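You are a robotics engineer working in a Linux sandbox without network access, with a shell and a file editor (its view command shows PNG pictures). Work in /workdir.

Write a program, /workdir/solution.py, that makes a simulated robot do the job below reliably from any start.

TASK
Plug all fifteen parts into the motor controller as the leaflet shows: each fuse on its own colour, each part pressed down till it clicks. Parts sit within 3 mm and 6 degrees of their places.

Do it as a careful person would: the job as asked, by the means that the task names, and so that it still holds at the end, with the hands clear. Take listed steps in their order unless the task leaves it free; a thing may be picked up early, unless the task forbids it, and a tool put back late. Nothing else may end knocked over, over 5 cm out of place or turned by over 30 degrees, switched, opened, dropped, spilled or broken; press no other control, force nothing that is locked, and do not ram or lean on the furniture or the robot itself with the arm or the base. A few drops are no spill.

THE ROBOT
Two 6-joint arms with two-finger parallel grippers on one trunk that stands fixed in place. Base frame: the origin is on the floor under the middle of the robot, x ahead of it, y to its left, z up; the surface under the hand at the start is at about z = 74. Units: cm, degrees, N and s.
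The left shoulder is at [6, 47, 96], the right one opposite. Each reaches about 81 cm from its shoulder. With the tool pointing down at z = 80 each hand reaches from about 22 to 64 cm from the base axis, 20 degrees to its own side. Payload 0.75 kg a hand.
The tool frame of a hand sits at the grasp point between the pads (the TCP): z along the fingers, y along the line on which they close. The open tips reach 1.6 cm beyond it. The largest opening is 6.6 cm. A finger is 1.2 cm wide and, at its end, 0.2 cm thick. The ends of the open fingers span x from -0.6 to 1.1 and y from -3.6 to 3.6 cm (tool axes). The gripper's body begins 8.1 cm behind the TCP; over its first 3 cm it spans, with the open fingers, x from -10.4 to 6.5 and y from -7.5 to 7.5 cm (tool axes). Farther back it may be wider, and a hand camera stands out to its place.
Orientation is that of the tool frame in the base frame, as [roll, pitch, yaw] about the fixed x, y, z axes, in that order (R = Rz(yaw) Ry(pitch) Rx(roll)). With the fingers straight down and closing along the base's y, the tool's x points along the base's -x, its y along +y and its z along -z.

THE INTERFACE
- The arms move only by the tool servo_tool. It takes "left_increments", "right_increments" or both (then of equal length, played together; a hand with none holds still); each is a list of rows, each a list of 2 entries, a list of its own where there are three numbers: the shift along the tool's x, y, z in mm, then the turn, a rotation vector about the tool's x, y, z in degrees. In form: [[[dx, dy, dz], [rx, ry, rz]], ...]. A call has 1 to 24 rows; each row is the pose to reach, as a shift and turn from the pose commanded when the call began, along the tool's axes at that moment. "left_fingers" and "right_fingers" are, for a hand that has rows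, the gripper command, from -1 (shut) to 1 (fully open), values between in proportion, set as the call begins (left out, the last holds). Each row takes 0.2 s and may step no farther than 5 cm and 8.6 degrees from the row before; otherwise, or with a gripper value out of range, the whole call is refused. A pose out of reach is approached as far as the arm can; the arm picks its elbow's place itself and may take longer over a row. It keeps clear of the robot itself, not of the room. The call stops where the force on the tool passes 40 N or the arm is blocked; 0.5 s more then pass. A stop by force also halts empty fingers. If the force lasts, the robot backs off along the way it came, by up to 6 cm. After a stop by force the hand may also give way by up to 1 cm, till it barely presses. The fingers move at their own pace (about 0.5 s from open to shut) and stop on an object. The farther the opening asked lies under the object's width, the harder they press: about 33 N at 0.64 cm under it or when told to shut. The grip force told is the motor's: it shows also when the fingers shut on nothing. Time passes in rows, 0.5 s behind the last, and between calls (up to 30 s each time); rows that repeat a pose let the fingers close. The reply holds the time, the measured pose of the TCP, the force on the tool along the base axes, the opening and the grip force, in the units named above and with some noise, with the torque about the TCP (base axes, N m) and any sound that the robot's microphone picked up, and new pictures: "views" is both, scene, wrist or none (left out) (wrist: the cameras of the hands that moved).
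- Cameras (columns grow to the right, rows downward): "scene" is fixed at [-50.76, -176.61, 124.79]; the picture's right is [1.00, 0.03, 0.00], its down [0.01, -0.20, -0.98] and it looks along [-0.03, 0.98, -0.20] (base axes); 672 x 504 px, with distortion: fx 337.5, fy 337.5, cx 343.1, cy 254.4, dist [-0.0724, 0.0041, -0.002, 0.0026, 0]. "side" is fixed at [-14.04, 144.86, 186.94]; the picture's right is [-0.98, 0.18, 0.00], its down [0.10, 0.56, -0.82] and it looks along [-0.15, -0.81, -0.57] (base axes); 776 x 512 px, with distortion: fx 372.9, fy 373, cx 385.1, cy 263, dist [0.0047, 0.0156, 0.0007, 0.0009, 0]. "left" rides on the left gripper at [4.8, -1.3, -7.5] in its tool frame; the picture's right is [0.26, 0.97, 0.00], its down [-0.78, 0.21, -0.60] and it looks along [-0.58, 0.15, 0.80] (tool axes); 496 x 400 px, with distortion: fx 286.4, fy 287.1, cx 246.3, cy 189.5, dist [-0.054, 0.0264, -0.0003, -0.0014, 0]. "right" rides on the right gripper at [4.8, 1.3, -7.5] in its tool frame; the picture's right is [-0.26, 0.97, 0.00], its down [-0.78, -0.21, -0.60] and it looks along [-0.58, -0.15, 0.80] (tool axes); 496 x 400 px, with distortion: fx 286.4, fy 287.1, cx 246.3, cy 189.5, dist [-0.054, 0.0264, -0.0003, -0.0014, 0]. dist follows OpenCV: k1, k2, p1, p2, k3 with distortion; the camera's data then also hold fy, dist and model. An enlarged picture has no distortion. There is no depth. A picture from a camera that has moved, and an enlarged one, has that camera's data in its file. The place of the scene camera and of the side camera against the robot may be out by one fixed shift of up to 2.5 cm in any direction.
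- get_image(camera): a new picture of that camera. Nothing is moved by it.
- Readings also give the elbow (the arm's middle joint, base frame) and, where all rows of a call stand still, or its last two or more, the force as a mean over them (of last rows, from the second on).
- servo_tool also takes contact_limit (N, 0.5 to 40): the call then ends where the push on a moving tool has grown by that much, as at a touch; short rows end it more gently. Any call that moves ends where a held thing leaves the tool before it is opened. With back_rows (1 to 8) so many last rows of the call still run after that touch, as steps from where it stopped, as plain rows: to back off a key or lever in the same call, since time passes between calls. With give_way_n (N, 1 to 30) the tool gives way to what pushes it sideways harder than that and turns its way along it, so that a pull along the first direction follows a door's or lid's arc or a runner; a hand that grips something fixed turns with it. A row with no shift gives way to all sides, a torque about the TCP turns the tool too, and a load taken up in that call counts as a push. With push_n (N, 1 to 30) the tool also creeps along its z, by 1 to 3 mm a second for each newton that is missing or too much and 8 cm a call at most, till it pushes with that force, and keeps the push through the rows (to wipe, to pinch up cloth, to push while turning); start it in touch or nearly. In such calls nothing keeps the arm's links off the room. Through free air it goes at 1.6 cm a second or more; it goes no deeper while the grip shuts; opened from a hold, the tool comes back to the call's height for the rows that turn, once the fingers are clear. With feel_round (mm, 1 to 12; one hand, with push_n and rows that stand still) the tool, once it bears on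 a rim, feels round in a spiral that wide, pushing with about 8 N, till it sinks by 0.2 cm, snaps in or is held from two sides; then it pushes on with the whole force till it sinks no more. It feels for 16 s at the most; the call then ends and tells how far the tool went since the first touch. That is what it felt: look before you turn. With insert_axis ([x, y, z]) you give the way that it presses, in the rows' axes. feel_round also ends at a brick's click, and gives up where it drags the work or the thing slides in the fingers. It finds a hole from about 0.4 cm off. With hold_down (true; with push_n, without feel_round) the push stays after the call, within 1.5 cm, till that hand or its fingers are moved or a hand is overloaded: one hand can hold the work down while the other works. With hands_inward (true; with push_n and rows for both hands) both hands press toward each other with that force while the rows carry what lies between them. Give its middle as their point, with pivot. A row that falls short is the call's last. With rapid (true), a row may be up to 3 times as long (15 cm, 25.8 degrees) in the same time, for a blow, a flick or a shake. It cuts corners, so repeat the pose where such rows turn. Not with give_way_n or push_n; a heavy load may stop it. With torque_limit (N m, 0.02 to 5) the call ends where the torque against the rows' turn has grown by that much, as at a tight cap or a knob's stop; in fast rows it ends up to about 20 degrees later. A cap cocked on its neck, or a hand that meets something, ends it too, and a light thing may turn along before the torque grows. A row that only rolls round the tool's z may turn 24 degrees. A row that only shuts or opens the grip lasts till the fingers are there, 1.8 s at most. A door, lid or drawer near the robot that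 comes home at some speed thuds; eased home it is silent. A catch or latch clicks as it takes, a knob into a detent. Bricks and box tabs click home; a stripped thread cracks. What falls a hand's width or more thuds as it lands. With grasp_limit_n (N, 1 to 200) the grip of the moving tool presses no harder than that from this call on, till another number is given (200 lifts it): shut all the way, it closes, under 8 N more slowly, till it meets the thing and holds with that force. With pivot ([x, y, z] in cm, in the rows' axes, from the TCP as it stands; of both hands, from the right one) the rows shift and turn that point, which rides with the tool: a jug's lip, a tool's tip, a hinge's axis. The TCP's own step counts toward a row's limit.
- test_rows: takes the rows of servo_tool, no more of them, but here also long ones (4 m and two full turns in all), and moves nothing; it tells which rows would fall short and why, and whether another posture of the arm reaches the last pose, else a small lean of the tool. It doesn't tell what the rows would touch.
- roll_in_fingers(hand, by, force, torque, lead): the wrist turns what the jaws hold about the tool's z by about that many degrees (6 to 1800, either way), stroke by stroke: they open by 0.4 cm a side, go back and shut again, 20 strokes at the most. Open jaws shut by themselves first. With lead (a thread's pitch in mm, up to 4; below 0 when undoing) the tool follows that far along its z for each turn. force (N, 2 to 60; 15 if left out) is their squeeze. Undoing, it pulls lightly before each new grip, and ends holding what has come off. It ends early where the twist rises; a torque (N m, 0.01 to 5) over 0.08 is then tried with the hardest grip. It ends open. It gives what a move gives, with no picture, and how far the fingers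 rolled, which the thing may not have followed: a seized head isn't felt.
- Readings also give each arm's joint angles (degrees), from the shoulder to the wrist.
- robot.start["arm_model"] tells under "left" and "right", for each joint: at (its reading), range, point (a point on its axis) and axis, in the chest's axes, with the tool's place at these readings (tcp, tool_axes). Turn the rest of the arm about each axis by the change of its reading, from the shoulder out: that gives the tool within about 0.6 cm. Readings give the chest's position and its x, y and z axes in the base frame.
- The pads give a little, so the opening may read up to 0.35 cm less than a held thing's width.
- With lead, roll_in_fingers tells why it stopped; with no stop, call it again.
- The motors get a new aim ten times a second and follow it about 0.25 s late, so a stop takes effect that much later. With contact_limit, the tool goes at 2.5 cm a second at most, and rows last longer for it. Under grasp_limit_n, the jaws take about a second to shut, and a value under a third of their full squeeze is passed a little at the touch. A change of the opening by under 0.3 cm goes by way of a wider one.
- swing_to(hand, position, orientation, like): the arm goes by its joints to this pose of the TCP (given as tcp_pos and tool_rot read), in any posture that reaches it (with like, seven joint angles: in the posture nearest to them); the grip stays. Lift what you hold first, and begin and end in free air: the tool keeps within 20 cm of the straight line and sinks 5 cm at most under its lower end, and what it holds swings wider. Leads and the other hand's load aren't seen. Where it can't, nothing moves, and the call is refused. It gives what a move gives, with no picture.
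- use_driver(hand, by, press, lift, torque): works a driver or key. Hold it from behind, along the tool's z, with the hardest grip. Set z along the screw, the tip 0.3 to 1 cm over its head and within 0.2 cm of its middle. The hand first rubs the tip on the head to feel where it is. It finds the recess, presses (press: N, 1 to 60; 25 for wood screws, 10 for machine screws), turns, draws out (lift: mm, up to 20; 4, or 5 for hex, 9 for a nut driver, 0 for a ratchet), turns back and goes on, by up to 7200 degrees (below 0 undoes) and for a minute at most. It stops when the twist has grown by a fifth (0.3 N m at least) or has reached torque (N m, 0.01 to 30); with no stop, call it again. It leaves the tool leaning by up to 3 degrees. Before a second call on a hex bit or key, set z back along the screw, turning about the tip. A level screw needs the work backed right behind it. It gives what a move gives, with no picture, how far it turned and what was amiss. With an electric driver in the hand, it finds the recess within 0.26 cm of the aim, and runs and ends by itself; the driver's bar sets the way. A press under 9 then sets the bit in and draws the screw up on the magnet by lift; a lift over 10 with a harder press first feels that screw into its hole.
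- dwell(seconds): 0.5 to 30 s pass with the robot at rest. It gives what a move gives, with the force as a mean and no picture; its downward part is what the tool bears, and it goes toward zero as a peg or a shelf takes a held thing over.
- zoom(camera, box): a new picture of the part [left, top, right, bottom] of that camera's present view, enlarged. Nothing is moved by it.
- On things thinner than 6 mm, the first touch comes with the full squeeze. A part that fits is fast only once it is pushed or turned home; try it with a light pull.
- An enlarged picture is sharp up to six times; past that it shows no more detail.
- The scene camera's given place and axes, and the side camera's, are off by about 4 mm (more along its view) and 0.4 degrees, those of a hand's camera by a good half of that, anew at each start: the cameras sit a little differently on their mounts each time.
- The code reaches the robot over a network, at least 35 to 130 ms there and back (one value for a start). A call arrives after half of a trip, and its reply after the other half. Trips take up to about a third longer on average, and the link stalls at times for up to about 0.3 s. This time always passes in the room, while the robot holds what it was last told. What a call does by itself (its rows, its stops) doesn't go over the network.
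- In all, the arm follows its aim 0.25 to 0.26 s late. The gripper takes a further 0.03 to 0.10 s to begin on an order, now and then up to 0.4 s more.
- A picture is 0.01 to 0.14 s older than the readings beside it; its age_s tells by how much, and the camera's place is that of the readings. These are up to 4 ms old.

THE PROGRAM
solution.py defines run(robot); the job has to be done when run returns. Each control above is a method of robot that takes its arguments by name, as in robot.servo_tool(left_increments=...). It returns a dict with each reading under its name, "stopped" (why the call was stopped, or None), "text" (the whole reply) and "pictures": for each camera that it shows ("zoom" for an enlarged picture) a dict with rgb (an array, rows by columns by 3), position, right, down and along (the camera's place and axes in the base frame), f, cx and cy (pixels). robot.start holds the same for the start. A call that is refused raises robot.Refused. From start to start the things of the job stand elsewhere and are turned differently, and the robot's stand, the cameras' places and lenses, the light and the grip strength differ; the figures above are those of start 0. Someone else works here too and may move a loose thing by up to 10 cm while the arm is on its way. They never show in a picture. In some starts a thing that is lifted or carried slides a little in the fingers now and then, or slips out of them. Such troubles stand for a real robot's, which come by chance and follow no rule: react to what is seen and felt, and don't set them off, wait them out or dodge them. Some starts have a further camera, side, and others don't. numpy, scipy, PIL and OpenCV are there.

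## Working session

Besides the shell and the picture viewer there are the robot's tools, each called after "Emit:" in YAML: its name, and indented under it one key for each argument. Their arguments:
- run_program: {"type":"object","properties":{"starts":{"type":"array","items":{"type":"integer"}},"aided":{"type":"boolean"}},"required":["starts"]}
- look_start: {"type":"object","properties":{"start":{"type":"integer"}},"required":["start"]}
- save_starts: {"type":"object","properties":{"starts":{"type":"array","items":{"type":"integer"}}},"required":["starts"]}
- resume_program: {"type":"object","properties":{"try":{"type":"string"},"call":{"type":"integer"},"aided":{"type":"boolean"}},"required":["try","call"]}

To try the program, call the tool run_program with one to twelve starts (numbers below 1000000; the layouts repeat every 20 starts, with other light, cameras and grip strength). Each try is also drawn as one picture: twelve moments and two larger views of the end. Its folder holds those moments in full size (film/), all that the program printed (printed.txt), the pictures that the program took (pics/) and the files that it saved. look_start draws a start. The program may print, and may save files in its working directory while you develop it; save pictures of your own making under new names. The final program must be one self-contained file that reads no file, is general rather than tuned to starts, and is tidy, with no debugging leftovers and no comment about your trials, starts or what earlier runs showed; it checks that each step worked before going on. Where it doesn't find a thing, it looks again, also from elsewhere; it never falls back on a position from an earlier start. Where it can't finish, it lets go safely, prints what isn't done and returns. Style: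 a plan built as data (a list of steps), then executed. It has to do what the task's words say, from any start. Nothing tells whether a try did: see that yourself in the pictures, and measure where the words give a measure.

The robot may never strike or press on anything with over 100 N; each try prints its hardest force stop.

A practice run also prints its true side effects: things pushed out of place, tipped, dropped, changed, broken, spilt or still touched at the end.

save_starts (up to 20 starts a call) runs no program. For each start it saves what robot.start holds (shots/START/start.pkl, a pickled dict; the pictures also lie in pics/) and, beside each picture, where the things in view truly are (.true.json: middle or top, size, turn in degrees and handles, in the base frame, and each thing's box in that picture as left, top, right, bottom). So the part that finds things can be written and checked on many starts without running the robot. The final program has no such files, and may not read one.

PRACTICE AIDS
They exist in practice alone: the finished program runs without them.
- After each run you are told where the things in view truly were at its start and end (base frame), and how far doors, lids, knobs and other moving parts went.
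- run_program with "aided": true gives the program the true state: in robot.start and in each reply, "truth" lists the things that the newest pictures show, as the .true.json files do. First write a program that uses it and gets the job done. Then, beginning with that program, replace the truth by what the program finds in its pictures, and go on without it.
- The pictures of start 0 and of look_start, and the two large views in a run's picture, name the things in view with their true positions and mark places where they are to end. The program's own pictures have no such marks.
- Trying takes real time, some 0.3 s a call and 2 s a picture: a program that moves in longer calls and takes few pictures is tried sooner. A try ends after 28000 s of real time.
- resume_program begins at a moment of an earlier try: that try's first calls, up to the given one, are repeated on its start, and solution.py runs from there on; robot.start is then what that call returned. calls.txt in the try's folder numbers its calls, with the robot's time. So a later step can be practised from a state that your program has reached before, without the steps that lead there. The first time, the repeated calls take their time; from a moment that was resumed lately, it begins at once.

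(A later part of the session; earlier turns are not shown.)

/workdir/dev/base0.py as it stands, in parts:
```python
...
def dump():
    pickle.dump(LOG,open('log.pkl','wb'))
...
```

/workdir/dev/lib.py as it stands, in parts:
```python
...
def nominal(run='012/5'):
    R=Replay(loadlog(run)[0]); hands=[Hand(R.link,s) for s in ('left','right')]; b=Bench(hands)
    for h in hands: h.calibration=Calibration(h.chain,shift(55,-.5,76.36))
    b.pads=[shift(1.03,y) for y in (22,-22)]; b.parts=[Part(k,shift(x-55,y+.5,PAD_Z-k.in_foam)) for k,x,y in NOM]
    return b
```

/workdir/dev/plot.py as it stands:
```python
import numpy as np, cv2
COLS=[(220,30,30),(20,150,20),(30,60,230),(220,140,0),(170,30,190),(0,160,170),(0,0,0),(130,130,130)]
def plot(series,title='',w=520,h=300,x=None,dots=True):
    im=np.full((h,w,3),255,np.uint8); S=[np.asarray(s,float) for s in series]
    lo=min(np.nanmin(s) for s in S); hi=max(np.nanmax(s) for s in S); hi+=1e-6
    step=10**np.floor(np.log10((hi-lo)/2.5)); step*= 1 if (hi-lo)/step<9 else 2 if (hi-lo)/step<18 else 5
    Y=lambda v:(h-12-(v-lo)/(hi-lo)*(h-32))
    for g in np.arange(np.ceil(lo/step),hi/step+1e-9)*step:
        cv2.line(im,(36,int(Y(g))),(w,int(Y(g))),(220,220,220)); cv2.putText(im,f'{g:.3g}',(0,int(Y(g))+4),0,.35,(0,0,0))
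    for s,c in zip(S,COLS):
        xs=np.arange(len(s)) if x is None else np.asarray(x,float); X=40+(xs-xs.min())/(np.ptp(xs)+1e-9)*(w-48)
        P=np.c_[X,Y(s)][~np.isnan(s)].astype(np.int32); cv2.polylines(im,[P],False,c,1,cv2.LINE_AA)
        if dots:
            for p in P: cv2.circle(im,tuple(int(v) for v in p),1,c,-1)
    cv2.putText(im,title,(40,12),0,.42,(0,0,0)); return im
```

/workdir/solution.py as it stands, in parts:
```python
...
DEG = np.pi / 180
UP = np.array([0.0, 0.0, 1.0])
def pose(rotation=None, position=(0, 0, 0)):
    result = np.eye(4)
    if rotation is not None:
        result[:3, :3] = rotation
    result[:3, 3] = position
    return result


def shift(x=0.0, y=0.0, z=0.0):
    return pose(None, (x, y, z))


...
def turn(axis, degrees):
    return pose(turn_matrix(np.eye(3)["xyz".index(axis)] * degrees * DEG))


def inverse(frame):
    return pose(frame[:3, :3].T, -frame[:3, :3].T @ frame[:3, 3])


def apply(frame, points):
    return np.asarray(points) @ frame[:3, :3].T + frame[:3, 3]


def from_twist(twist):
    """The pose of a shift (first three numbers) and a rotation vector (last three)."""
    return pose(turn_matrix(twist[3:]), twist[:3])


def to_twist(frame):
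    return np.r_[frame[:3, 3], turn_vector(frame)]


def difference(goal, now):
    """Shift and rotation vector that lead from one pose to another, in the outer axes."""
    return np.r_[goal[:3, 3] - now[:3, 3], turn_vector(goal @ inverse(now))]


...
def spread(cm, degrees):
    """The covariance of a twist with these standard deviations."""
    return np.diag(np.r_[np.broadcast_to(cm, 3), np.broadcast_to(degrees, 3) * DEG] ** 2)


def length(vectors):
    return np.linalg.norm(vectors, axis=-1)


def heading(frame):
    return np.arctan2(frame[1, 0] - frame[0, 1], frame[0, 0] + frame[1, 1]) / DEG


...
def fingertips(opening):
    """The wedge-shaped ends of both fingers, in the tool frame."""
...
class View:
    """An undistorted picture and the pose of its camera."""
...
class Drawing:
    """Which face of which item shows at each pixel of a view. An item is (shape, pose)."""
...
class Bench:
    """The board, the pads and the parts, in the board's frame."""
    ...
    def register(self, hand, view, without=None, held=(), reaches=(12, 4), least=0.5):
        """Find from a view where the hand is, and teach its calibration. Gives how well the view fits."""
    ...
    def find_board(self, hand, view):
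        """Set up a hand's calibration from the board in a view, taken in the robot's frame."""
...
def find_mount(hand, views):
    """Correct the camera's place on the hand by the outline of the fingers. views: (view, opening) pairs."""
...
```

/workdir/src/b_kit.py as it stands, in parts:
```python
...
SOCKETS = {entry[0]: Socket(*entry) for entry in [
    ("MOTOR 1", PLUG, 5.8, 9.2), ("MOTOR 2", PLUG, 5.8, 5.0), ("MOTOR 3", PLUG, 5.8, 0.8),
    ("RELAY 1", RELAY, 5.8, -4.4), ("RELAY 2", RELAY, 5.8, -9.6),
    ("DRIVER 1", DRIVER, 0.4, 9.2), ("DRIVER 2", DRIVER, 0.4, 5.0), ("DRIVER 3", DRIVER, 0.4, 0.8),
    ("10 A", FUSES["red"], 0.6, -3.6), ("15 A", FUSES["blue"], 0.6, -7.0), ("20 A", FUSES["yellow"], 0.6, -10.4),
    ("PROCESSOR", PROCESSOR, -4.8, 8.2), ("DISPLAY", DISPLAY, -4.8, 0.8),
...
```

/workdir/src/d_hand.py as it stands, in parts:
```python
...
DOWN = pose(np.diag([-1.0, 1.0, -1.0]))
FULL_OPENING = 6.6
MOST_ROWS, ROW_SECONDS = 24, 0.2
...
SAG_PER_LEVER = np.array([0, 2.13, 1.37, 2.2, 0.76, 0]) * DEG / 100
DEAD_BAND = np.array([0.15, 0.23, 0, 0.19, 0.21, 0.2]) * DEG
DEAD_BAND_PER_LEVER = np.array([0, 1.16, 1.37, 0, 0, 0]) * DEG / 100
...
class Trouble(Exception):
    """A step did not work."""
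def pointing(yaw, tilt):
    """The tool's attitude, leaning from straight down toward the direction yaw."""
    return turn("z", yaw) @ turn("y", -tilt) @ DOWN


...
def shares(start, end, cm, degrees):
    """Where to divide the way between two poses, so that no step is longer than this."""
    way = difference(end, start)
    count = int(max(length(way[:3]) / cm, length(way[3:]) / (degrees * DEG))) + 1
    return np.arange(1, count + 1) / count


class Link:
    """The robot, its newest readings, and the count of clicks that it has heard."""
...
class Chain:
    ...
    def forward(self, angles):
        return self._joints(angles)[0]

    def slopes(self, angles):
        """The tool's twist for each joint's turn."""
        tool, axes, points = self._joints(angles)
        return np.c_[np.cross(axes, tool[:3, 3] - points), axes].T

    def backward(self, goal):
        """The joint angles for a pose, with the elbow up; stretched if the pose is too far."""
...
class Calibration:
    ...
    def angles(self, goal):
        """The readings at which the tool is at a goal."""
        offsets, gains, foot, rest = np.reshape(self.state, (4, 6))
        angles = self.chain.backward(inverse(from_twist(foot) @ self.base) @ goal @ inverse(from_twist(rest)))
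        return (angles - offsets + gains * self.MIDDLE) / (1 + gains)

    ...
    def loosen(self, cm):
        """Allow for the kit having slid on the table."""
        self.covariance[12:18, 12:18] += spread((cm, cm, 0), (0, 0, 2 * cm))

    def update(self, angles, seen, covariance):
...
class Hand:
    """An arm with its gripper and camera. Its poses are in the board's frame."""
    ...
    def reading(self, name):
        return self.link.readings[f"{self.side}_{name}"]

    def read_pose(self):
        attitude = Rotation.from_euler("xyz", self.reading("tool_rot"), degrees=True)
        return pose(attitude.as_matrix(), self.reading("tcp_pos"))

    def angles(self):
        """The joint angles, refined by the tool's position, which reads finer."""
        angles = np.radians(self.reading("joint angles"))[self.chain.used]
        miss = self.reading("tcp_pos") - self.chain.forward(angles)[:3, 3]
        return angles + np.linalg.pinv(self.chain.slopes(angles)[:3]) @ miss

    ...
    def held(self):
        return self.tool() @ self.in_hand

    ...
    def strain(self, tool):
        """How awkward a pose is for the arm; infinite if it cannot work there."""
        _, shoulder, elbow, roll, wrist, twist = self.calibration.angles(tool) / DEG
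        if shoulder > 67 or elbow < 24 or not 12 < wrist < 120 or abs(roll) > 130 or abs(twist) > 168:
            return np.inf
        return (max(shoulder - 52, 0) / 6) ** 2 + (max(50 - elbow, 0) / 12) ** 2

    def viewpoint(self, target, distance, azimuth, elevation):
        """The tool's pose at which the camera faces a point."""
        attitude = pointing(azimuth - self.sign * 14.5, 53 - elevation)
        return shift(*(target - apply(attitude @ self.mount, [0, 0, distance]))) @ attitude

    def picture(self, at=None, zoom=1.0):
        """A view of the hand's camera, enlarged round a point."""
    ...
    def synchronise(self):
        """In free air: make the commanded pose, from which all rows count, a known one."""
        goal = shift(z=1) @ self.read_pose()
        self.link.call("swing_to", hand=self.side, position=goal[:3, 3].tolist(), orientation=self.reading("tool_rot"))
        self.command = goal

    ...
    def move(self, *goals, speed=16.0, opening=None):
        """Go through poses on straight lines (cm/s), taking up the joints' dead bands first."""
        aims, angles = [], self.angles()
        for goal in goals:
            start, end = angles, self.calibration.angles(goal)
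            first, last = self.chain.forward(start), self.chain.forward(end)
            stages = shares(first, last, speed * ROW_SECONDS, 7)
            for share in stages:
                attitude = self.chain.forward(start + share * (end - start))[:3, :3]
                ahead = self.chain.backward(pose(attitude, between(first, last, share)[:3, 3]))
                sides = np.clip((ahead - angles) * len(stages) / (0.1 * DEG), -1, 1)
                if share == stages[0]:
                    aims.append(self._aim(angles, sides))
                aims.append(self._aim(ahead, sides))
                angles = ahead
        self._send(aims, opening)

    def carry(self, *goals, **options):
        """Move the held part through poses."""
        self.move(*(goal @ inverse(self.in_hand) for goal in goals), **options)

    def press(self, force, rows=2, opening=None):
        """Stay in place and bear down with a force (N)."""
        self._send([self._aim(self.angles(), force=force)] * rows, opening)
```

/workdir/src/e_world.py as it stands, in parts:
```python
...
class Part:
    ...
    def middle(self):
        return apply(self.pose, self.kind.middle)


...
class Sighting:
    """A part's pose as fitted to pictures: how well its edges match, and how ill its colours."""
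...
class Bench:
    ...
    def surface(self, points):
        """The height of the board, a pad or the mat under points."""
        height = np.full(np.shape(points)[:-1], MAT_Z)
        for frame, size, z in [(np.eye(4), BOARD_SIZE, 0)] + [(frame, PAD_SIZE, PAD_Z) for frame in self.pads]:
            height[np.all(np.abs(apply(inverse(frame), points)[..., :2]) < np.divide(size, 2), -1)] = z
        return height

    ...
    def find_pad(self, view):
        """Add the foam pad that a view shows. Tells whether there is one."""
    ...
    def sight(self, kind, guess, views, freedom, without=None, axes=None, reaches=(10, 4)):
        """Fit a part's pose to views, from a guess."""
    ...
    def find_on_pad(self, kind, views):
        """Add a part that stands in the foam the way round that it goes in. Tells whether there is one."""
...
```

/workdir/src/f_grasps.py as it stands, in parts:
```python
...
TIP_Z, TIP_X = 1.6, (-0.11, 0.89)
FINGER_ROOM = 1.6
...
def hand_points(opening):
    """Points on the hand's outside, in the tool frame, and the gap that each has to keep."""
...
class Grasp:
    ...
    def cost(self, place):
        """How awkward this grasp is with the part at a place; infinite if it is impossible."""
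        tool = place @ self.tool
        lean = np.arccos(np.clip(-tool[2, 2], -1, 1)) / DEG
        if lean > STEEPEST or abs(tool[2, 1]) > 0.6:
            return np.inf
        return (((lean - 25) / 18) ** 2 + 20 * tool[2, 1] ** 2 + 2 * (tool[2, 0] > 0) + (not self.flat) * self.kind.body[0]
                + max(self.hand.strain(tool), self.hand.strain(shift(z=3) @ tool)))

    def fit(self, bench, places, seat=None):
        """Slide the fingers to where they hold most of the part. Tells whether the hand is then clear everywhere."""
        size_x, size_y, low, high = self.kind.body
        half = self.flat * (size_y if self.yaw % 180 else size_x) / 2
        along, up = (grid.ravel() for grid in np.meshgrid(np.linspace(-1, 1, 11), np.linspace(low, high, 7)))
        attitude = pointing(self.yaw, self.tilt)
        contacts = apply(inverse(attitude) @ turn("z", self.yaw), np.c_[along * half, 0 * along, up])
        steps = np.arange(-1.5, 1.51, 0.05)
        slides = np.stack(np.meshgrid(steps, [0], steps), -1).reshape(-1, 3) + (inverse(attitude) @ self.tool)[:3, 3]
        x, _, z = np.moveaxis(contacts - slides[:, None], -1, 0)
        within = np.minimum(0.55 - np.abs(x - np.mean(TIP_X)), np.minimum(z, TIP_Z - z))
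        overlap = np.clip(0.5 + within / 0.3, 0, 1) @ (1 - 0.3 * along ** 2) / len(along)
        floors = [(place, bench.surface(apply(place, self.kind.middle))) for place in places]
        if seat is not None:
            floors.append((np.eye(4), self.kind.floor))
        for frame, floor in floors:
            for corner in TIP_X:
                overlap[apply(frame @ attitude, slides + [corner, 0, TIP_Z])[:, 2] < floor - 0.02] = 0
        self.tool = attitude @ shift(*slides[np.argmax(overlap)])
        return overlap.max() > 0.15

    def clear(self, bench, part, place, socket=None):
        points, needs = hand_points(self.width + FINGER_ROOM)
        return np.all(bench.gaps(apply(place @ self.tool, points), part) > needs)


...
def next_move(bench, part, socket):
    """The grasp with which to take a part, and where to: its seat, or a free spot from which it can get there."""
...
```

```bash
cd /workdir && python3 - <<'E'
s=open('src/d_hand.py').read()
s=s.replace("return (max(shoulder - 52, 0) / 6) ** 2 + (max(50 - elbow, 0) / 12) ** 2","return sum(max(excess, 0) ** 2 for excess in ((shoulder - 52) / 6, (50 - elbow) / 12, (30 - wrist) / 10))")
s=s.replace('''        for goal in goals:
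            start, end = angles, self.calibration.angles(goal)''','''        for goal, pace in zip(goals, np.broadcast_to(speed, len(goals))):
            start, end = angles, self.calibration.angles(goal)''').replace("shares(first, last, speed * ROW_SECONDS, 7)","shares(first, last, pace * ROW_SECONDS, 7)")
open('src/d_hand.py','w').write(s)
s=open('src/f_grasps.py').read()
s=s.replace('''        return (((lean - 25) / 18) ** 2 + 20 * tool[2, 1] ** 2 + 2 * (tool[2, 0] > 0) + (not self.flat) * self.kind.body[0]
''','''        unusual = 2 * self.kind.body[0] * abs(np.sin(self.yaw * DEG))
        return (((lean - 25) / 18) ** 2 + 20 * tool[2, 1] ** 2 + 2 * (tool[2, 0] > 0) + unusual
''')
s=s.replace("np.linspace(-1, 1, 11), np.linspace(low, high, 7)","np.linspace(-1, 1, 21), np.linspace(low, high, 7)")
s=s.replace("floors.append((np.eye(4), self.kind.floor))","floors.append((np.eye(4), self.kind.floor if self.yaw % 180 != 90 else max(self.kind.floor, low)))")
s=s.replace("def clear(self, bench, part, place, socket=None)","def clear(self, bench, part, place)")
open('src/f_grasps.py','w').write(s)
E
cat > src/g_work.py <<'E'


# ---------------------------------------------------------------------------
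# Skills
# ---------------------------------------------------------------------------

TRAVEL_Z = 5.0
IN_FINGERS = spread((0.3, 0.1, 0.3), (4, 10, 4))


class SlotSearch:
    """Where the slot may be, against where it was seen, after touches that did not go in."""

    STEP, PLAY = 0.02, 0.04

    def __init__(self):
        self.offsets = np.stack(np.meshgrid(*[np.arange(-15, 16) * self.STEP] * 2), -1)
        self.chance = sum(weight * np.exp(-0.5 * (length(self.offsets) / cm) ** 2) for weight, cm in ((1, 0.04), (0.05, 0.1)))
        self.aim, self.misses = np.zeros(2), []

    def next_offset(self):
        trim = np.sum(self.misses, 0) / (len(self.misses) + 1)
        self.aim = self.offsets.reshape(-1, 2)[np.argmax(cv2.GaussianBlur(self.chance, (0, 0), 2.5))] - trim
        return self.aim

    def blocked_at(self, offset):
        self.misses.append(offset - self.aim)
        self.chance *= 1 - 0.8 * (np.abs(self.offsets - offset).max(-1) < self.PLAY)


class Worker:
    """Both hands at the bench."""

    def __init__(self, robot):
        self.link = Link(robot)
        self.hands = [Hand(self.link, side) for side in ("left", "right")]
        self.bench = Bench(self.hands)

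    def other(self, hand):
        return self.hands[hand is self.hands[0]]

    # Moving about

    def lifted(self, hand, tool):
        """A pose raised until the hand and what it holds pass over everything."""
        points = hand_points(FULL_OPENING)[0]
        if hand.part:
            points = np.vstack([points, apply(hand.in_hand, hand.part.kind.shape.points)])
        return shift(z=max(0, TRAVEL_Z - apply(tool, points)[:, 2].min())) @ tool

    def travel(self, hand, goal, opening=None):
        """Go up, across and down to a pose."""
        start = hand.tool()
        legs = [(self.lifted(hand, start), 10), (self.lifted(hand, goal), 18), (goal, 7)]
        legs = [leg for leg, (before, _) in zip(legs, [(start, 0)] + legs) if length(difference(leg[0], before)) > 0.01]
        hand.move(*(leg[0] for leg in legs), speed=[leg[1] for leg in legs], opening=opening)

    def stand_aside(self, hand):
        goal = shift(-12, hand.sign * 26, 9) @ pointing(-hand.sign * 45, 20)
        if length(difference(goal, hand.tool())) > 2:
            self.travel(hand, goal)

    # Looking

    def look(self, hand, at=None, zoom=1.0):
        view = hand.picture(at, zoom)
        if not self.bench.register(hand, view):
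            hand.calibration.loosen(0.5)
            self.bench.register(hand, view, 130)
        return view

    def find_kit(self):
        for hand in self.hands:
            hand.move(shift(38, hand.sign * 30, 100) @ DOWN, opening=FULL_OPENING)
            hand.synchronise()
        for hand in self.hands:
            for x, y, z in ((43, 4, 100), (40, 0, 103), (46, 10, 100), (40, -6, 104), (36, 14, 106)):
                hand.move(shift(x, hand.sign * y, z) @ pointing(-hand.sign * 15, 12))
                view = hand.picture()
                find_mount(hand, view)
                if find_board(hand, view):
                    break
            else:
                raise Trouble("the main board is not to be seen")
            self.bench.register(hand, view, 12)
            for y, distance, azimuth, elevation in ((6, 27, 0, 50), (3, 21, 50, 32), (8, 19, 0, 30)):
                hand.move(hand.viewpoint([0, hand.sign * y, 0], distance, -hand.sign * azimuth, elevation))
                self.bench.register(hand, hand.picture(), 24)
            self.find_parts(hand)
            self.stand_aside(hand)

    def find_parts(self, hand):
        """Look over the pad on this hand's side."""
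        views, found = [], False
        for distance, elevation in ((31, 55), (22, 38)):
            hand.move(hand.viewpoint([0, hand.sign * 22, 0], distance, 0, elevation))
            views.append(self.look(hand))
            found = found or self.bench.find_pad(views[-1])
        for kind in dict.fromkeys(socket.kind for socket in SOCKETS.values()):
            wanted = sum(socket.kind is kind for socket in SOCKETS.values())
            while sum(part.kind is kind for part in self.bench.parts) < wanted and self.bench.find_on_pad(kind, views):
                pass

    def inspect(self, hand):
        """Find how the part sits in the hand, with both cameras. Gives how far its foot was from where it was thought."""
        kind, watcher = hand.part.kind, self.other(hand)
        before = hand.held()
        at = apply(before, [0, 0, 0.3])
        views = [hand.picture(at, 1.6), watcher.picture(at, 4.5)]
        for each, view in zip((hand, watcher), views):
            if not self.bench.register(each, view):
                each.calibration.loosen(0.5)
                self.bench.register(each, view, 130)
        tool, best = hand.tool(), Sighting(hand.held())
        pivot = pose(tool[:3, :3], apply(hand.held(), kind.middle))
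        for lean, reaches in ((0, (12, 6, 3)), (0, (40, 12, 4)), (10, (40, 12, 4)), (-10, (40, 12, 4)),
                              (22, (60, 12, 4)), (-22, (60, 12, 4))):
            guess = pivot @ turn("y", lean) @ inverse(pivot) @ hand.held()
            sighting = self.bench.sight(kind, guess, views, IN_FINGERS, axes=tool[:3, :3], reaches=reaches)
            best = max(best, sighting, key=lambda each: each.merit)
            if best.merit > 0.6:
                break
        hand.in_hand = inverse(tool) @ best.pose
        return length(difference(best.pose, before)[:3])

    # Handling

    def pick(self, grasp, part):
        hand, kind = grasp.hand, part.kind
        self.stand_aside(self.other(hand))
        self.travel(hand, shift(z=2.5) @ part.pose @ grasp.tool, grasp.width + FINGER_ROOM)
        for zoom, height in ((1.0, 0.8), (1.4, 0)):
            view = self.look(hand, part.middle(), zoom)
            in_foam = part.pose[2, 3] < self.bench.surface(part.middle()) - 0.4
            sighting = self.bench.sight(kind, part.pose, [view], IN_FOAM if in_foam else ON_SURFACE, part, reaches=(30, 10, 4))
            if sighting.merit < 0.2:
                raise Trouble(f"the {kind.name} is not where it was")
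            part.pose = sighting.pose
            goal = part.pose @ grasp.tool
            tips = apply(goal, [[x, 0, TIP_Z] for x in TIP_X])
            lands = tips[:, 2].min() < self.bench.surface(part.middle()) + 0.1
            hand.move(shift(z=height - 0.15 * lands) @ goal, speed=4)
        for _ in range(3):
            if length(difference(goal, hand.tool())[:3]) < 0.2:
                break
            hand.move(goal, speed=3)
        hand.press(1.5, 3, opening=0)
        if abs(hand.reading("opening") - grasp.width) > 0.35:
            raise Trouble(f"the fingers did not take the {kind.name}")
        in_hand = inverse(hand.tool()) @ part.pose
        across = apply(in_hand, kind.shape.points)[:, 1]
        hand.part, hand.in_hand, part.pose = part, shift(y=-(across.min() + across.max()) / 2) @ in_hand, None
        hand.move(shift(z=1.3) @ hand.tool(), speed=2)
        for each in self.hands:
            each.calibration.loosen(0.05)

    def bring(self, hand, place):
        """Hold the part just above a place, where the other hand's camera sees it too."""
        watcher = self.other(hand)
        self.travel(hand, shift(z=0.9) @ place @ inverse(hand.in_hand))
        self.travel(watcher, watcher.viewpoint(apply(place, UP / 2), 25, -watcher.sign * 68, 28), FULL_OPENING)
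        self.inspect(hand)
        for _ in range(3):
            hand.carry(shift(z=0.4) @ place, speed=3)
            if self.inspect(hand) < 0.15:
                break

    def release(self, hand):
        part = hand.part
        hand.press(1.0)
        part.pose = hand.held()
        hand.part = hand.in_hand = None
        hand.press(0, opening=hand.reading("opening") + FINGER_ROOM)
        hand.move(shift(z=2.5) @ hand.tool(), speed=5)
        for each in self.hands:
            each.calibration.loosen(0.05)
        views = [self.look(hand, part.middle(), 1.6), self.look(self.other(hand), part.middle(), 4.5)]
        sighting = self.bench.sight(part.kind, part.pose, views, spread(0.3, 4), part, reaches=(30, 10, 4))
        part.pose = sighting.pose
        return sighting

    def set_down(self, hand, place):
        self.bring(hand, place)
        hand.carry(shift(z=-0.25) @ place, speed=1.5)
        self.release(hand)

    def insert(self, hand, socket):
        part = hand.part
        mouth = shift(z=part.kind.depth) @ socket.seat
        self.bring(hand, mouth)
        search = SlotSearch()
        for touch in range(1, 25):
            aim = shift(*search.next_offset()) @ mouth
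            clicks = self.link.clicks
            hand.carry(shift(z=0.3) @ aim, speed=3)
            if touch % 6 == 0:
                self.inspect(hand)
            hand.carry(shift(z=-0.45) @ aim, speed=1.5)
            miss = difference(hand.held(), mouth)
            if miss[2] > -0.17:
                search.blocked_at(miss[:2])
            elif self.press_home(hand, socket, clicks):
                part.socket = socket
                self.release(hand)
                part.pose = socket.seat
                return
        raise Trouble(f"the {part.kind.name} does not go into {socket.name}")

    def press_home(self, hand, socket, clicks):
        """Slide the part down its slot and press harder and harder. Tells whether it clicked."""
        def proud():
            return hand.held()[2, 3] - socket.seat[2, 3]

        hand.move(shift(z=-proud() - 0.2) @ hand.tool(), speed=1.5)
        for force in (10, 14, 18, 22, 26, 30):
            if self.link.clicks > clicks or (force > 14 and proud() > 0.45):
                break
            hand.press(force)
        if self.link.clicks == clicks:
            hand.press(0)
            hand.move(shift(z=hand.part.kind.depth + 0.5 - proud()) @ hand.tool(), speed=2)
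            self.inspect(hand)
        return self.link.clicks > clicks

    def plug_in(self, name):
        socket = SOCKETS[name]
        part = max((part for part in self.bench.parts if part.kind is socket.kind and not part.socket),
                   key=lambda part: part.pose[1, 3])
        while not part.socket:
            grasp, place = next_move(self.bench, part, socket)
            self.pick(grasp, part)
            if place is socket.seat:
                self.insert(grasp.hand, socket)
            else:
                self.set_down(grasp.hand, place)
E
cat > dev/harness.py <<'E'


# ---- development harness ----
import pickle, time, traceback, builtins
np.set_printoptions(precision=2, suppress=True, linewidth=220)
LOG=[]; NOTES=[]; OUT=['out.txt']; HOOK={}
def print(*a,**k):
    if OUT[0]:
        with open(OUT[0],'a') as f: builtins.print(*a,file=f,**k)
class Spy:
    def __init__(s, robot): s._r=robot; s.start=robot.start; s.Refused=robot.Refused; LOG.append(('start',{},robot.start))
    def __getattr__(s, name):
        def call(**k):
            r=getattr(s._r,name)(**k); keep=dict(r)
            if name=='zoom': keep['pictures']={'zoom':{a:b for a,b in r['pictures']['zoom'].items() if a!='rgb'}}
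            LOG.append((name,k,keep))
            extra=[l for l in r['text'].split('\n') if l and not l.startswith(('t:','left_','right_','chest','truth')) and 'joints allow' not in l and 'f, cx' not in l and '.png' not in l]
            if (extra and name!='zoom') or r['stopped'] or 'heard' in r: print('   #',len(LOG)-1,name,'t',r.get('t'),'|',' / '.join(extra)[:400])
            return r
        return call
def note(**k): NOTES.append(dict(k,call=len(LOG)-1))
def tw(t): return np.r_[t[:3],np.asarray(t[3:])/DEG]
def wrap(owner,name,after=None,before=None):
    inner=getattr(owner,name) if owner else globals()[name]
    def outer(*a,**k):
        b=before(*a,**k) if before else None
        r=inner(*a,**k)
        if after: after(r,b,*a,**k)
        if name in HOOK: HOOK[name](r,b,*a,**k)
        return r
    setattr(owner,name,outer) if owner else globals().__setitem__(name,outer)
LAST={}
def N(): return len(LOG)-1
def state(h): return f"F {h.reading('wrist_force')} op {h.reading('opening')} {h.reading('grip_force')}"
wrap(None,'align',lambda r,b,*a,**k:LAST.update(fit=r))
wrap(Hand,'move',lambda r,b,h,*g,**k:print(N(),'  move',h.side[0],h.tool()[:3,3],'miss',tw(difference(h.tool(),g[-1])),state(h),*(['held',tw(to_twist(h.held()))] if h.part else [])))
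wrap(Hand,'press',lambda r,b,h,f,*a,**k:print(N(),'  press',h.side[0],f,k,'went',tw(difference(h.tool(),b)),state(h),*(['held',tw(to_twist(h.held()))] if h.part else [])),lambda h,*a,**k:h.tool())
wrap(Bench,'register',lambda r,b,s,h,v,*a,**k:print(N(),'  reg',h.side[0],'%.2f'%LAST['fit'].score,LAST['fit'].points,tw(difference(h.tool(),b)),'' if r else 'REG-FAILED'),lambda s,h,*a,**k:h.tool())
wrap(Bench,'sight',lambda r,b,s,kind,guess,*a,**k:print(N(),'  sight',kind.name,'%.2f %.1f'%(r.edges,r.misfit),LAST['fit'].points,'at',tw(to_twist(r.pose)),'by',tw(difference(r.pose,guess))))
wrap(Bench,'find_pad',lambda r,b,s,v:print(N(),'pad',r,'%.2f'%LAST['fit'].score,[tw(to_twist(p)) for p in s.pads]))
wrap(None,'find_board',lambda r,b,h,v:print(N(),'board',r))
wrap(None,'next_move',lambda r,b,bench,part,s:print(N(),'==',s.name,'t',bench.hands[0].link.readings['t'],r[0].hand.side,r[0].yaw,r[0].tilt,part.pose[:3,3],'->',r[1][:3,3],round(heading(r[1]))))
wrap(SlotSearch,'blocked_at',lambda r,b,s,o:print(N(),' blocked',o,'aim',s.aim))
wrap(Worker,'press_home',lambda r,b,*a:print(N(),' home',r),lambda w,h,s,c:print(N(),' entered',tw(difference(h.held(),s.seat))))
def which(robot):
    K={(27.7, 8.06, 108.31): 0, (34.35, 69.55, 102.63): 1, (42.4, 75.99, 99.48): 2, (34.09, 8.96, 102.63): 3, (39.23, 13.95, 96.23): 4, (32.46, 13.97, 103.16): 5, (33.84, 9.76, 104.55): 6, (34.44, 69.61, 105.35): 7, (34.51, 69.59, 105.3): 8}
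    return K[min(K,key=lambda k:length(np.subtract(k,robot.start['left_tcp_pos'])))]
experiment=globals().get('run')
def run(robot):
    t0=time.time()
    try: experiment(Spy(robot))
    except Exception: print(traceback.format_exc()); builtins.print(traceback.format_exc()[-300:])
    builtins.print('calls',len(LOG),'real',round(time.time()-t0),'cpu',round(time.process_time()),'clicks',sum('snap' in str(r.get('heard')) for _,_,r in LOG))
    pickle.dump((LOG,NOTES),open('log.pkl','wb'))
E
cat > dev/mk.sh <<'E'
#!/bin/bash
cd /workdir; cat src/[a-z]_*.py dev/harness.py "$@" > solution.py; python3 -m py_compile solution.py && rm -rf __pycache__
E
cat > dev/e5.py <<'E'
def experiment(robot):
    n=which(robot); w=Worker(robot); w.find_kit()
    print([(p.kind.name,p.pose[:2,3]) for p in w.bench.parts])
    for name in {1:['20 A','TORQUE','10 A'],2:['DRIVER 1','DRIVER 3','DISPLAY'],3:['MOTOR 3','MOTOR 1'],4:['RELAY 1','PROCESSOR']}[n]: w.plug_in(name)
E
cat > dev/fake.py <<'E'
# a crude stand-in for the robot, to catch programming errors before a real try
exec(open('/workdir/dev/lib.py').read())
class Fake:
    class Refused(Exception): pass
    def __init__(s):
        s.b=nominal(); s.start=s.b.hands[0].link.robot.start; s.r=s.b.hands[0].link.readings; s.C={h.side:h.read_pose() for h in s.b.hands}; s.q={h.side:h.angles() for h in s.b.hands}
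    def hand(s,side): return s.b.hands[side=='right']
    def go(s,h,T):
        qc=h.chain.backward(T); z=h.chain.slopes(qc)[2]; b=DEAD_BAND+np.abs(z)*DEAD_BAND_PER_LEVER; q=s.q[h.side]=np.clip(s.q[h.side],qc-z*SAG_PER_LEVER-b,qc-z*SAG_PER_LEVER+b); F=h.chain.forward(q)
        s.r.update({h.side+'_tcp_pos':F[:3,3].tolist(),h.side+'_tool_rot':Rotation.from_matrix(F[:3,:3]).as_euler('xyz',degrees=True).tolist(),h.side+'_joint angles':np.insert(q/DEG,2,0).tolist()})
    def swing_to(s,hand,position,orientation):
        s.C[hand]=pose(Rotation.from_euler('xyz',orientation,degrees=True).as_matrix(),position); s.go(s.hand(hand),s.C[hand]); return dict(s.r,text='',stopped=None)
    def servo_tool(s,**k):
        side='left' if 'left_increments' in k else 'right'; h=s.hand(side); C=s.C[side]; out={}
        for a,b in k[side+'_increments']: s.C[side]=C@from_twist(np.r_[np.array(a)/10,np.array(b)*DEG]); s.go(h,s.C[side])
        s.r['t']+=.6+.2*len(k[side+'_increments'])
        if side+'_fingers' in k:
            o=(k[side+'_fingers']+1)*3.3
            if o<.1:
                p=min((p for p in s.b.parts if p.pose is not None),key=lambda p:length(p.middle()-h.tool()[:3,3])); h.part=p; h.in_hand=inverse(h.tool())@p.pose; p.pose=None; y=apply(h.in_hand,p.kind.shape.points)[:,1]; o=np.ptp(y); h.in_hand=shift(y=-(y.min()+y.max())/2)@h.in_hand
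            elif h.part: h.part.pose=h.held(); h.part.pose[2,3]+=.2; h.part=None
            s.r[side+'_opening']=o
        if h.part and abs(h.held()[1,3])<12 and -.6<h.held()[2,3]-h.part.kind.seat_z<0: out['heard']='snap'
        return dict(s.r,text='',stopped=None,**out)
    def zoom(s,camera,box):
        h=s.hand(camera); z=496/(box[2]-box[0]); pic=dict(rgb=np.zeros((400,496,3)),f=h.lens['f']*z,cx=(h.lens['cx']-box[0])*z,cy=(h.lens['cy']-box[1])*z)
        items=s.b.items()+[(fingertips(e.reading('opening')),e.tool()) for e in s.b.hands]+[(e.part.kind.shape,e.held()) for e in s.b.hands if e.part]
        d=Drawing(View(pic,h.tool()@h.mount),items); pic['rgb']=np.nan_to_num(np.vstack([a.colours for a,_ in items]+[[150]*3])[d.face],nan=100).astype(np.uint8)
        return dict(stopped=None,text='',pictures=dict(zoom=pic))
F=Fake(); exec(open('/workdir/dev/harness.py').read()); OUT[0]='/tmp/fake.txt'; open(OUT[0],'w')
if len(sys.argv)>1: exec(open(sys.argv[1]).read()); which=lambda r:int(sys.argv[2])
experiment(Spy(F))
E
time python3 dev/fake.py dev/e5.py 3; cut -c1-200 /tmp/fake.txt | grep -v sight | head -70
```

```text
1   move l [ 38.01  30.   100.01] miss [ 0.01 -0.    0.01 -0.    0.    0.  ] F [1.3, -1.1, 0.1] op 6.6 0.0
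3   move r [ 38.02 -30.02  99.97] miss [ 0.02 -0.02 -0.03 -0.01  0.02  0.  ] F [1.0, -0.1, 0.4] op 6.6 0.1
5   move l [ 43.01   4.   100.  ] miss [ 0.01 -0.    0.    0.01  0.01  0.  ] F [1.3, -1.1, 0.1] op 6.6 0.0
6 board True
6   reg l 0.77 266 [-0.01 -0.13 -0.07  0.14 -0.09  0.15] 
7   move l [-11.81   6.1   13.53] miss [ 0.01 -0.01  0.01  0.    0.    0.  ] F [1.3, -1.1, 0.1] op 6.6 0.0
8   reg l 0.81 403 [ 0.05 -0.07  0.33  0.24  0.38 -0.17] 
9   move l [-6.11 11.32  6.06] miss [ 0.01  0.    0.    0.01  0.01 -0.  ] F [1.3, -1.1, 0.1] op 6.6 0.0
10   reg l 0.90 528 [ 0.03  0.    0.07 -0.12  0.19  0.24] 
11   move l [-8.77  8.57  4.69] miss [ 0.01 -0.01  0.01  0.    0.    0.  ] F [1.3, -1.1, 0.1] op 6.6 0.0
12   reg l 0.82 449 [ 0.06 -0.02 -0.03  0.24  0.08  0.29] 
13   move l [-12.92  21.77  17.75] miss [-0.    0.01 -0.02  0.03  0.04 -0.  ] F [1.3, -1.1, 0.1] op 6.6 0.0
14   reg l 0.81 50 [-0.15  0.01 -0.07 -0.14  0.09 -0.08] 
14 pad True 0.97 [array([ 1.03, 21.91, -0.  ,  0.  , -0.  , -0.35])]
15   move l [-10.4   22.52   7.72] miss [ 0.01 -0.01  0.01  0.    0.    0.  ] F [1.3, -1.1, 0.1] op 6.6 0.0
16   reg l 0.80 265 [ 0.08  0.02  0.02 -0.07  0.18 -0.31] 
17   move l [-11.99  26.     9.  ] miss [ 0.01  0.   -0.    0.01  0.01 -0.  ] F [1.3, -1.1, 0.1] op 6.6 0.0
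18   move r [43.03 -4.   99.98] miss [ 0.03 -0.   -0.02 -0.01  0.01 -0.  ] F [1.0, -0.1, 0.4] op 6.6 0.1
19 board True
19   reg r 0.86 416 [ 0.07 -0.01 -0.03 -0.    0.08  0.04] 
20   move r [-11.98  -6.07  13.62] miss [ 0.02 -0.01 -0.02 -0.    0.    0.  ] F [1.0, -0.1, 0.4] op 6.6 0.1
21   reg r 0.85 310 [0.07 0.05 0.17 0.05 0.31 0.03] 
22   move r [ -6.26 -11.43   6.11] miss [ 0.01  0.01 -0.01 -0.    0.    0.  ] F [1.0, -0.1, 0.4] op 6.6 0.1
23   reg r 0.84 505 [-0.17  0.08  0.05 -0.42  0.15 -0.06] 
24   move r [-8.97 -8.57  4.72] miss [ 0.02 -0.01 -0.01 -0.    0.   -0.  ] F [1.0, -0.1, 0.4] op 6.6 0.1
25   reg r 0.92 323 [-0.09  0.06 -0.01  0.59  0.    0.18] 
26   move r [-13.08 -21.73  17.84] miss [ 0.01 -0.02 -0.04 -0.03  0.04  0.  ] F [1.0, -0.1, 0.4] op 6.6 0.1
27   reg r 0.96 54 [ 0.05 -0.04 -0.09 -0.13  0.17  0.16] 
27 pad True 0.97 [array([ 1.03, 21.91, -0.  ,  0.  , -0.  , -0.35]), array([  1.1 , -21.92,  -0.  ,  -0.  ,   0.  ,   0.53])]
28   move r [-10.59 -22.5    7.78] miss [ 0.01 -0.01 -0.01 -0.    0.   -0.  ] F [1.0, -0.1, 0.4] op 6.6 0.1
29   reg r 0.89 257 [ 0.03  0.02 -0.02 -0.42 -0.1   0.32] 
30   move r [-11.99 -26.     8.99] miss [ 0.01  0.   -0.01 -0.01  0.01  0.  ] F [1.0, -0.1, 0.4] op 6.6 0.1
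[('relay', array([-5.99, 17.96])), ('relay', array([-6.01, 25.41])), ('driver', array([ 0.93, 16.75])), ('driver', array([ 0.94, 22.01])), ('driver', array([ 0.96, 27.27])), ('display', array([ 7.88, 
30 == MOTOR 3 t 34.4 right 0 30 [  7.92 -16.72  -1.12] -> [-11.3    0.    -1.36] 30
31   move r [  7.82 -16.73   3.94] miss [ 0.01 -0.01 -0.01 -0.    0.    0.  ] F [1.0, -0.1, 0.4] op 3.6699999999999995 0.1
32   reg r 0.92 278 [-0.01 -0.05 -0.09 -0.07 -0.87 -0.78] 
33   move r [  7.83 -16.73   2.1 ] miss [ 0.   -0.02 -0.03 -0.02  0.03 -0.  ] F [1.0, -0.1, 0.4] op 3.6699999999999995 0.1
34   reg r 0.87 279 [ 0.06 -0.02 -0.02 -0.13  0.23 -0.04] 
35   move r [  7.89 -16.74   1.28] miss [ 0.02 -0.02 -0.01 -0.    0.   -0.01] F [1.0, -0.1, 0.4] op 3.6699999999999995 0.1
36   press r 1.5 {'opening': 0} went [0. 0. 0. 0. 0. 0.] F [1.0, -0.1, 0.4] op 2.075243802395912 0.1
37   move r [  7.89 -16.73   2.55] miss [ 0.    0.01 -0.03 -0.01  0.01  0.02] F [1.0, -0.1, 0.4] op 2.075243802395912 0.1 held [  8.   -16.75   0.14  -0.37  -0.18  -0.06]
   # 38 servo_tool t 46.800000000000004 | 
38   move r [-11.36  -0.06   1.94] miss [ 0.02 -0.01 -0.01 -0.    0.   -0.  ] F [1.0, -0.1, 0.4] op 2.075243802395912 0.1 held [-11.28  -0.01  -0.47  -0.     0.    30.  ]
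39   move l [-15.64  13.53   6.42] miss [ 0.01  0.01  0.01  0.    0.   -0.  ] F [1.3, -1.1, 0.1] op 6.6 0.0
41   reg r 0.87 207 [-0.   -0.03  0.07 -0.18  0.29  0.52] 
41   reg l 0.99 132 [ 0.   -0.06  0.01 -0.22 -0.04  0.22] 
42   move r [-11.42  -0.12   1.52] miss [ 0.04 -0.03 -0.01 -0.    0.   -0.03] F [1.0, -0.1, 0.4] op 2.075243802395912 0.1 held [-11.26  -0.03  -0.97  -0.     0.    29.97]
44   reg r 0.89 169 [ 0.03  0.   -0.    0.06  0.09  0.01] 
44   reg l 0.99 130 [ 0.03 -0.02 -0.01  0.   -0.   -0.07] 
45   move r [-11.47  -0.07   0.86] miss [-0.03  0.02 -0.01 -0.    0.    0.05] F [1.0, -0.1, 0.4] op 2.075243802395912 0.1 held [-11.33   0.02  -1.62  -0.     0.    30.05]
46   press r 1.0 {} went [0. 0. 0. 0. 0. 0.] F [1.0, -0.1, 0.4] op 2.075243802395912 0.1 held [-11.33   0.02  -1.62  -0.     0.    30.05]
47   press r 0 {'opening': np.float64(3.675243802395912)} went [0. 0. 0. 0. 0. 0.] F [1.0, -0.1, 0.4] op 3.6752438023959115 0.1
48   move r [-11.48  -0.09   3.3 ] miss [-0.01 -0.02 -0.06 -0.06  0.04  0.02] F [1.0, -0.1, 0.4] op 3.6752438023959115 0.1
49   reg r 0.82 621 [-0.32 -0.21  0.21  0.08  0.34  0.1 ] 
50   reg l 0.81 251 [-0.01  0.5  -0.43 -1.19 -1.62 -1.03] 
50 == MOTOR 3 t 55.0 left -30 45 [-11.28   0.03  -1.58] -> [5.8 0.8 0.1] 0
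51   move r [-11.99 -26.     8.99] miss [ 0.01  0.   -0.01 -0.01  0.01  0.  ] F [1.0, -0.1, 0.4] op 3.6752438023959115 0.1
52   move l [-11.8    0.02   3.81] miss [ 0.01 -0.01 -0.    0.01  0.01  0.  ] F [1.3, -1.1, 0.1] op 3.9876725858337876 0.0
53   reg l 0.85 532 [ 0.2  -0.19  0.42 -0.35  1.32  0.08] 
54   move l [-11.62   0.1    2.17] miss [ 0.   -0.   -0.01  0.02  0.01  0.  ] F [1.3, -1.1, 0.1] op 3.9876725858337876 0.0
55   reg l 0.84 331 [ 0.15  0.07 -0.14 -0.09 -0.52  0.03] 
56   move l [-11.65   0.05   1.48] miss [ 0.02 -0.03  0.07 -0.06 -0.03  0.  ] F [1.3, -1.1, 0.1] op 3.9876725858337876 0.0
57   press l 1.5 {'opening': 0} went [0. 0. 0. 0. 0. 0.] F [1.3, -1.1, 0.1] op 2.3905991692130155 0.0
   # 58 servo_tool t 68.4 | 
58   move l [-11.64   0.04   2.77] miss [ 0.   -0.01 -0.01  0.02  0.01  0.  ] F [1.3, -1.1, 0.1] op 2.3905991692130155 0.0 held [-11.19   0.07  -0.2    0.76  -0.36  28.65]
59   move l [5.42 1.02 4.78] miss [ 0.   -0.01  0.01  0.    0.   -0.  ] F [1.3, -1.1, 0.1] op 2.3905991692130155 0.0 held [ 5.8   0.79  1.81  0.    0.   -0.  ]
60   move r [  1.33 -12.89   8.7 ] miss [-0.    0.01 -0.02 -0.01  0.02  0.  ] F [1.0, -0.1, 0.4] op 6.6 0.1
62   reg l 0.97 492 [-0.17 -0.09  0.13 -0.04  0.74  0.17] 
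62   reg r 0.94 429 [ 0.06  0.2  -0.13  0.22 -0.18 -0.33] 
63   move l [5.41 1.04 4.36] miss [ 0.02 -0.02  0.09 -0.04 -0.04  0.  ] F [1.3, -1.1, 0.1] op 2.3905991692130155 0.0 held [ 5.82  0.78  1.39 -0.04 -0.04  0.  ]
real	0m14.002s
user	0m15.801s
sys	0m0.330s
```

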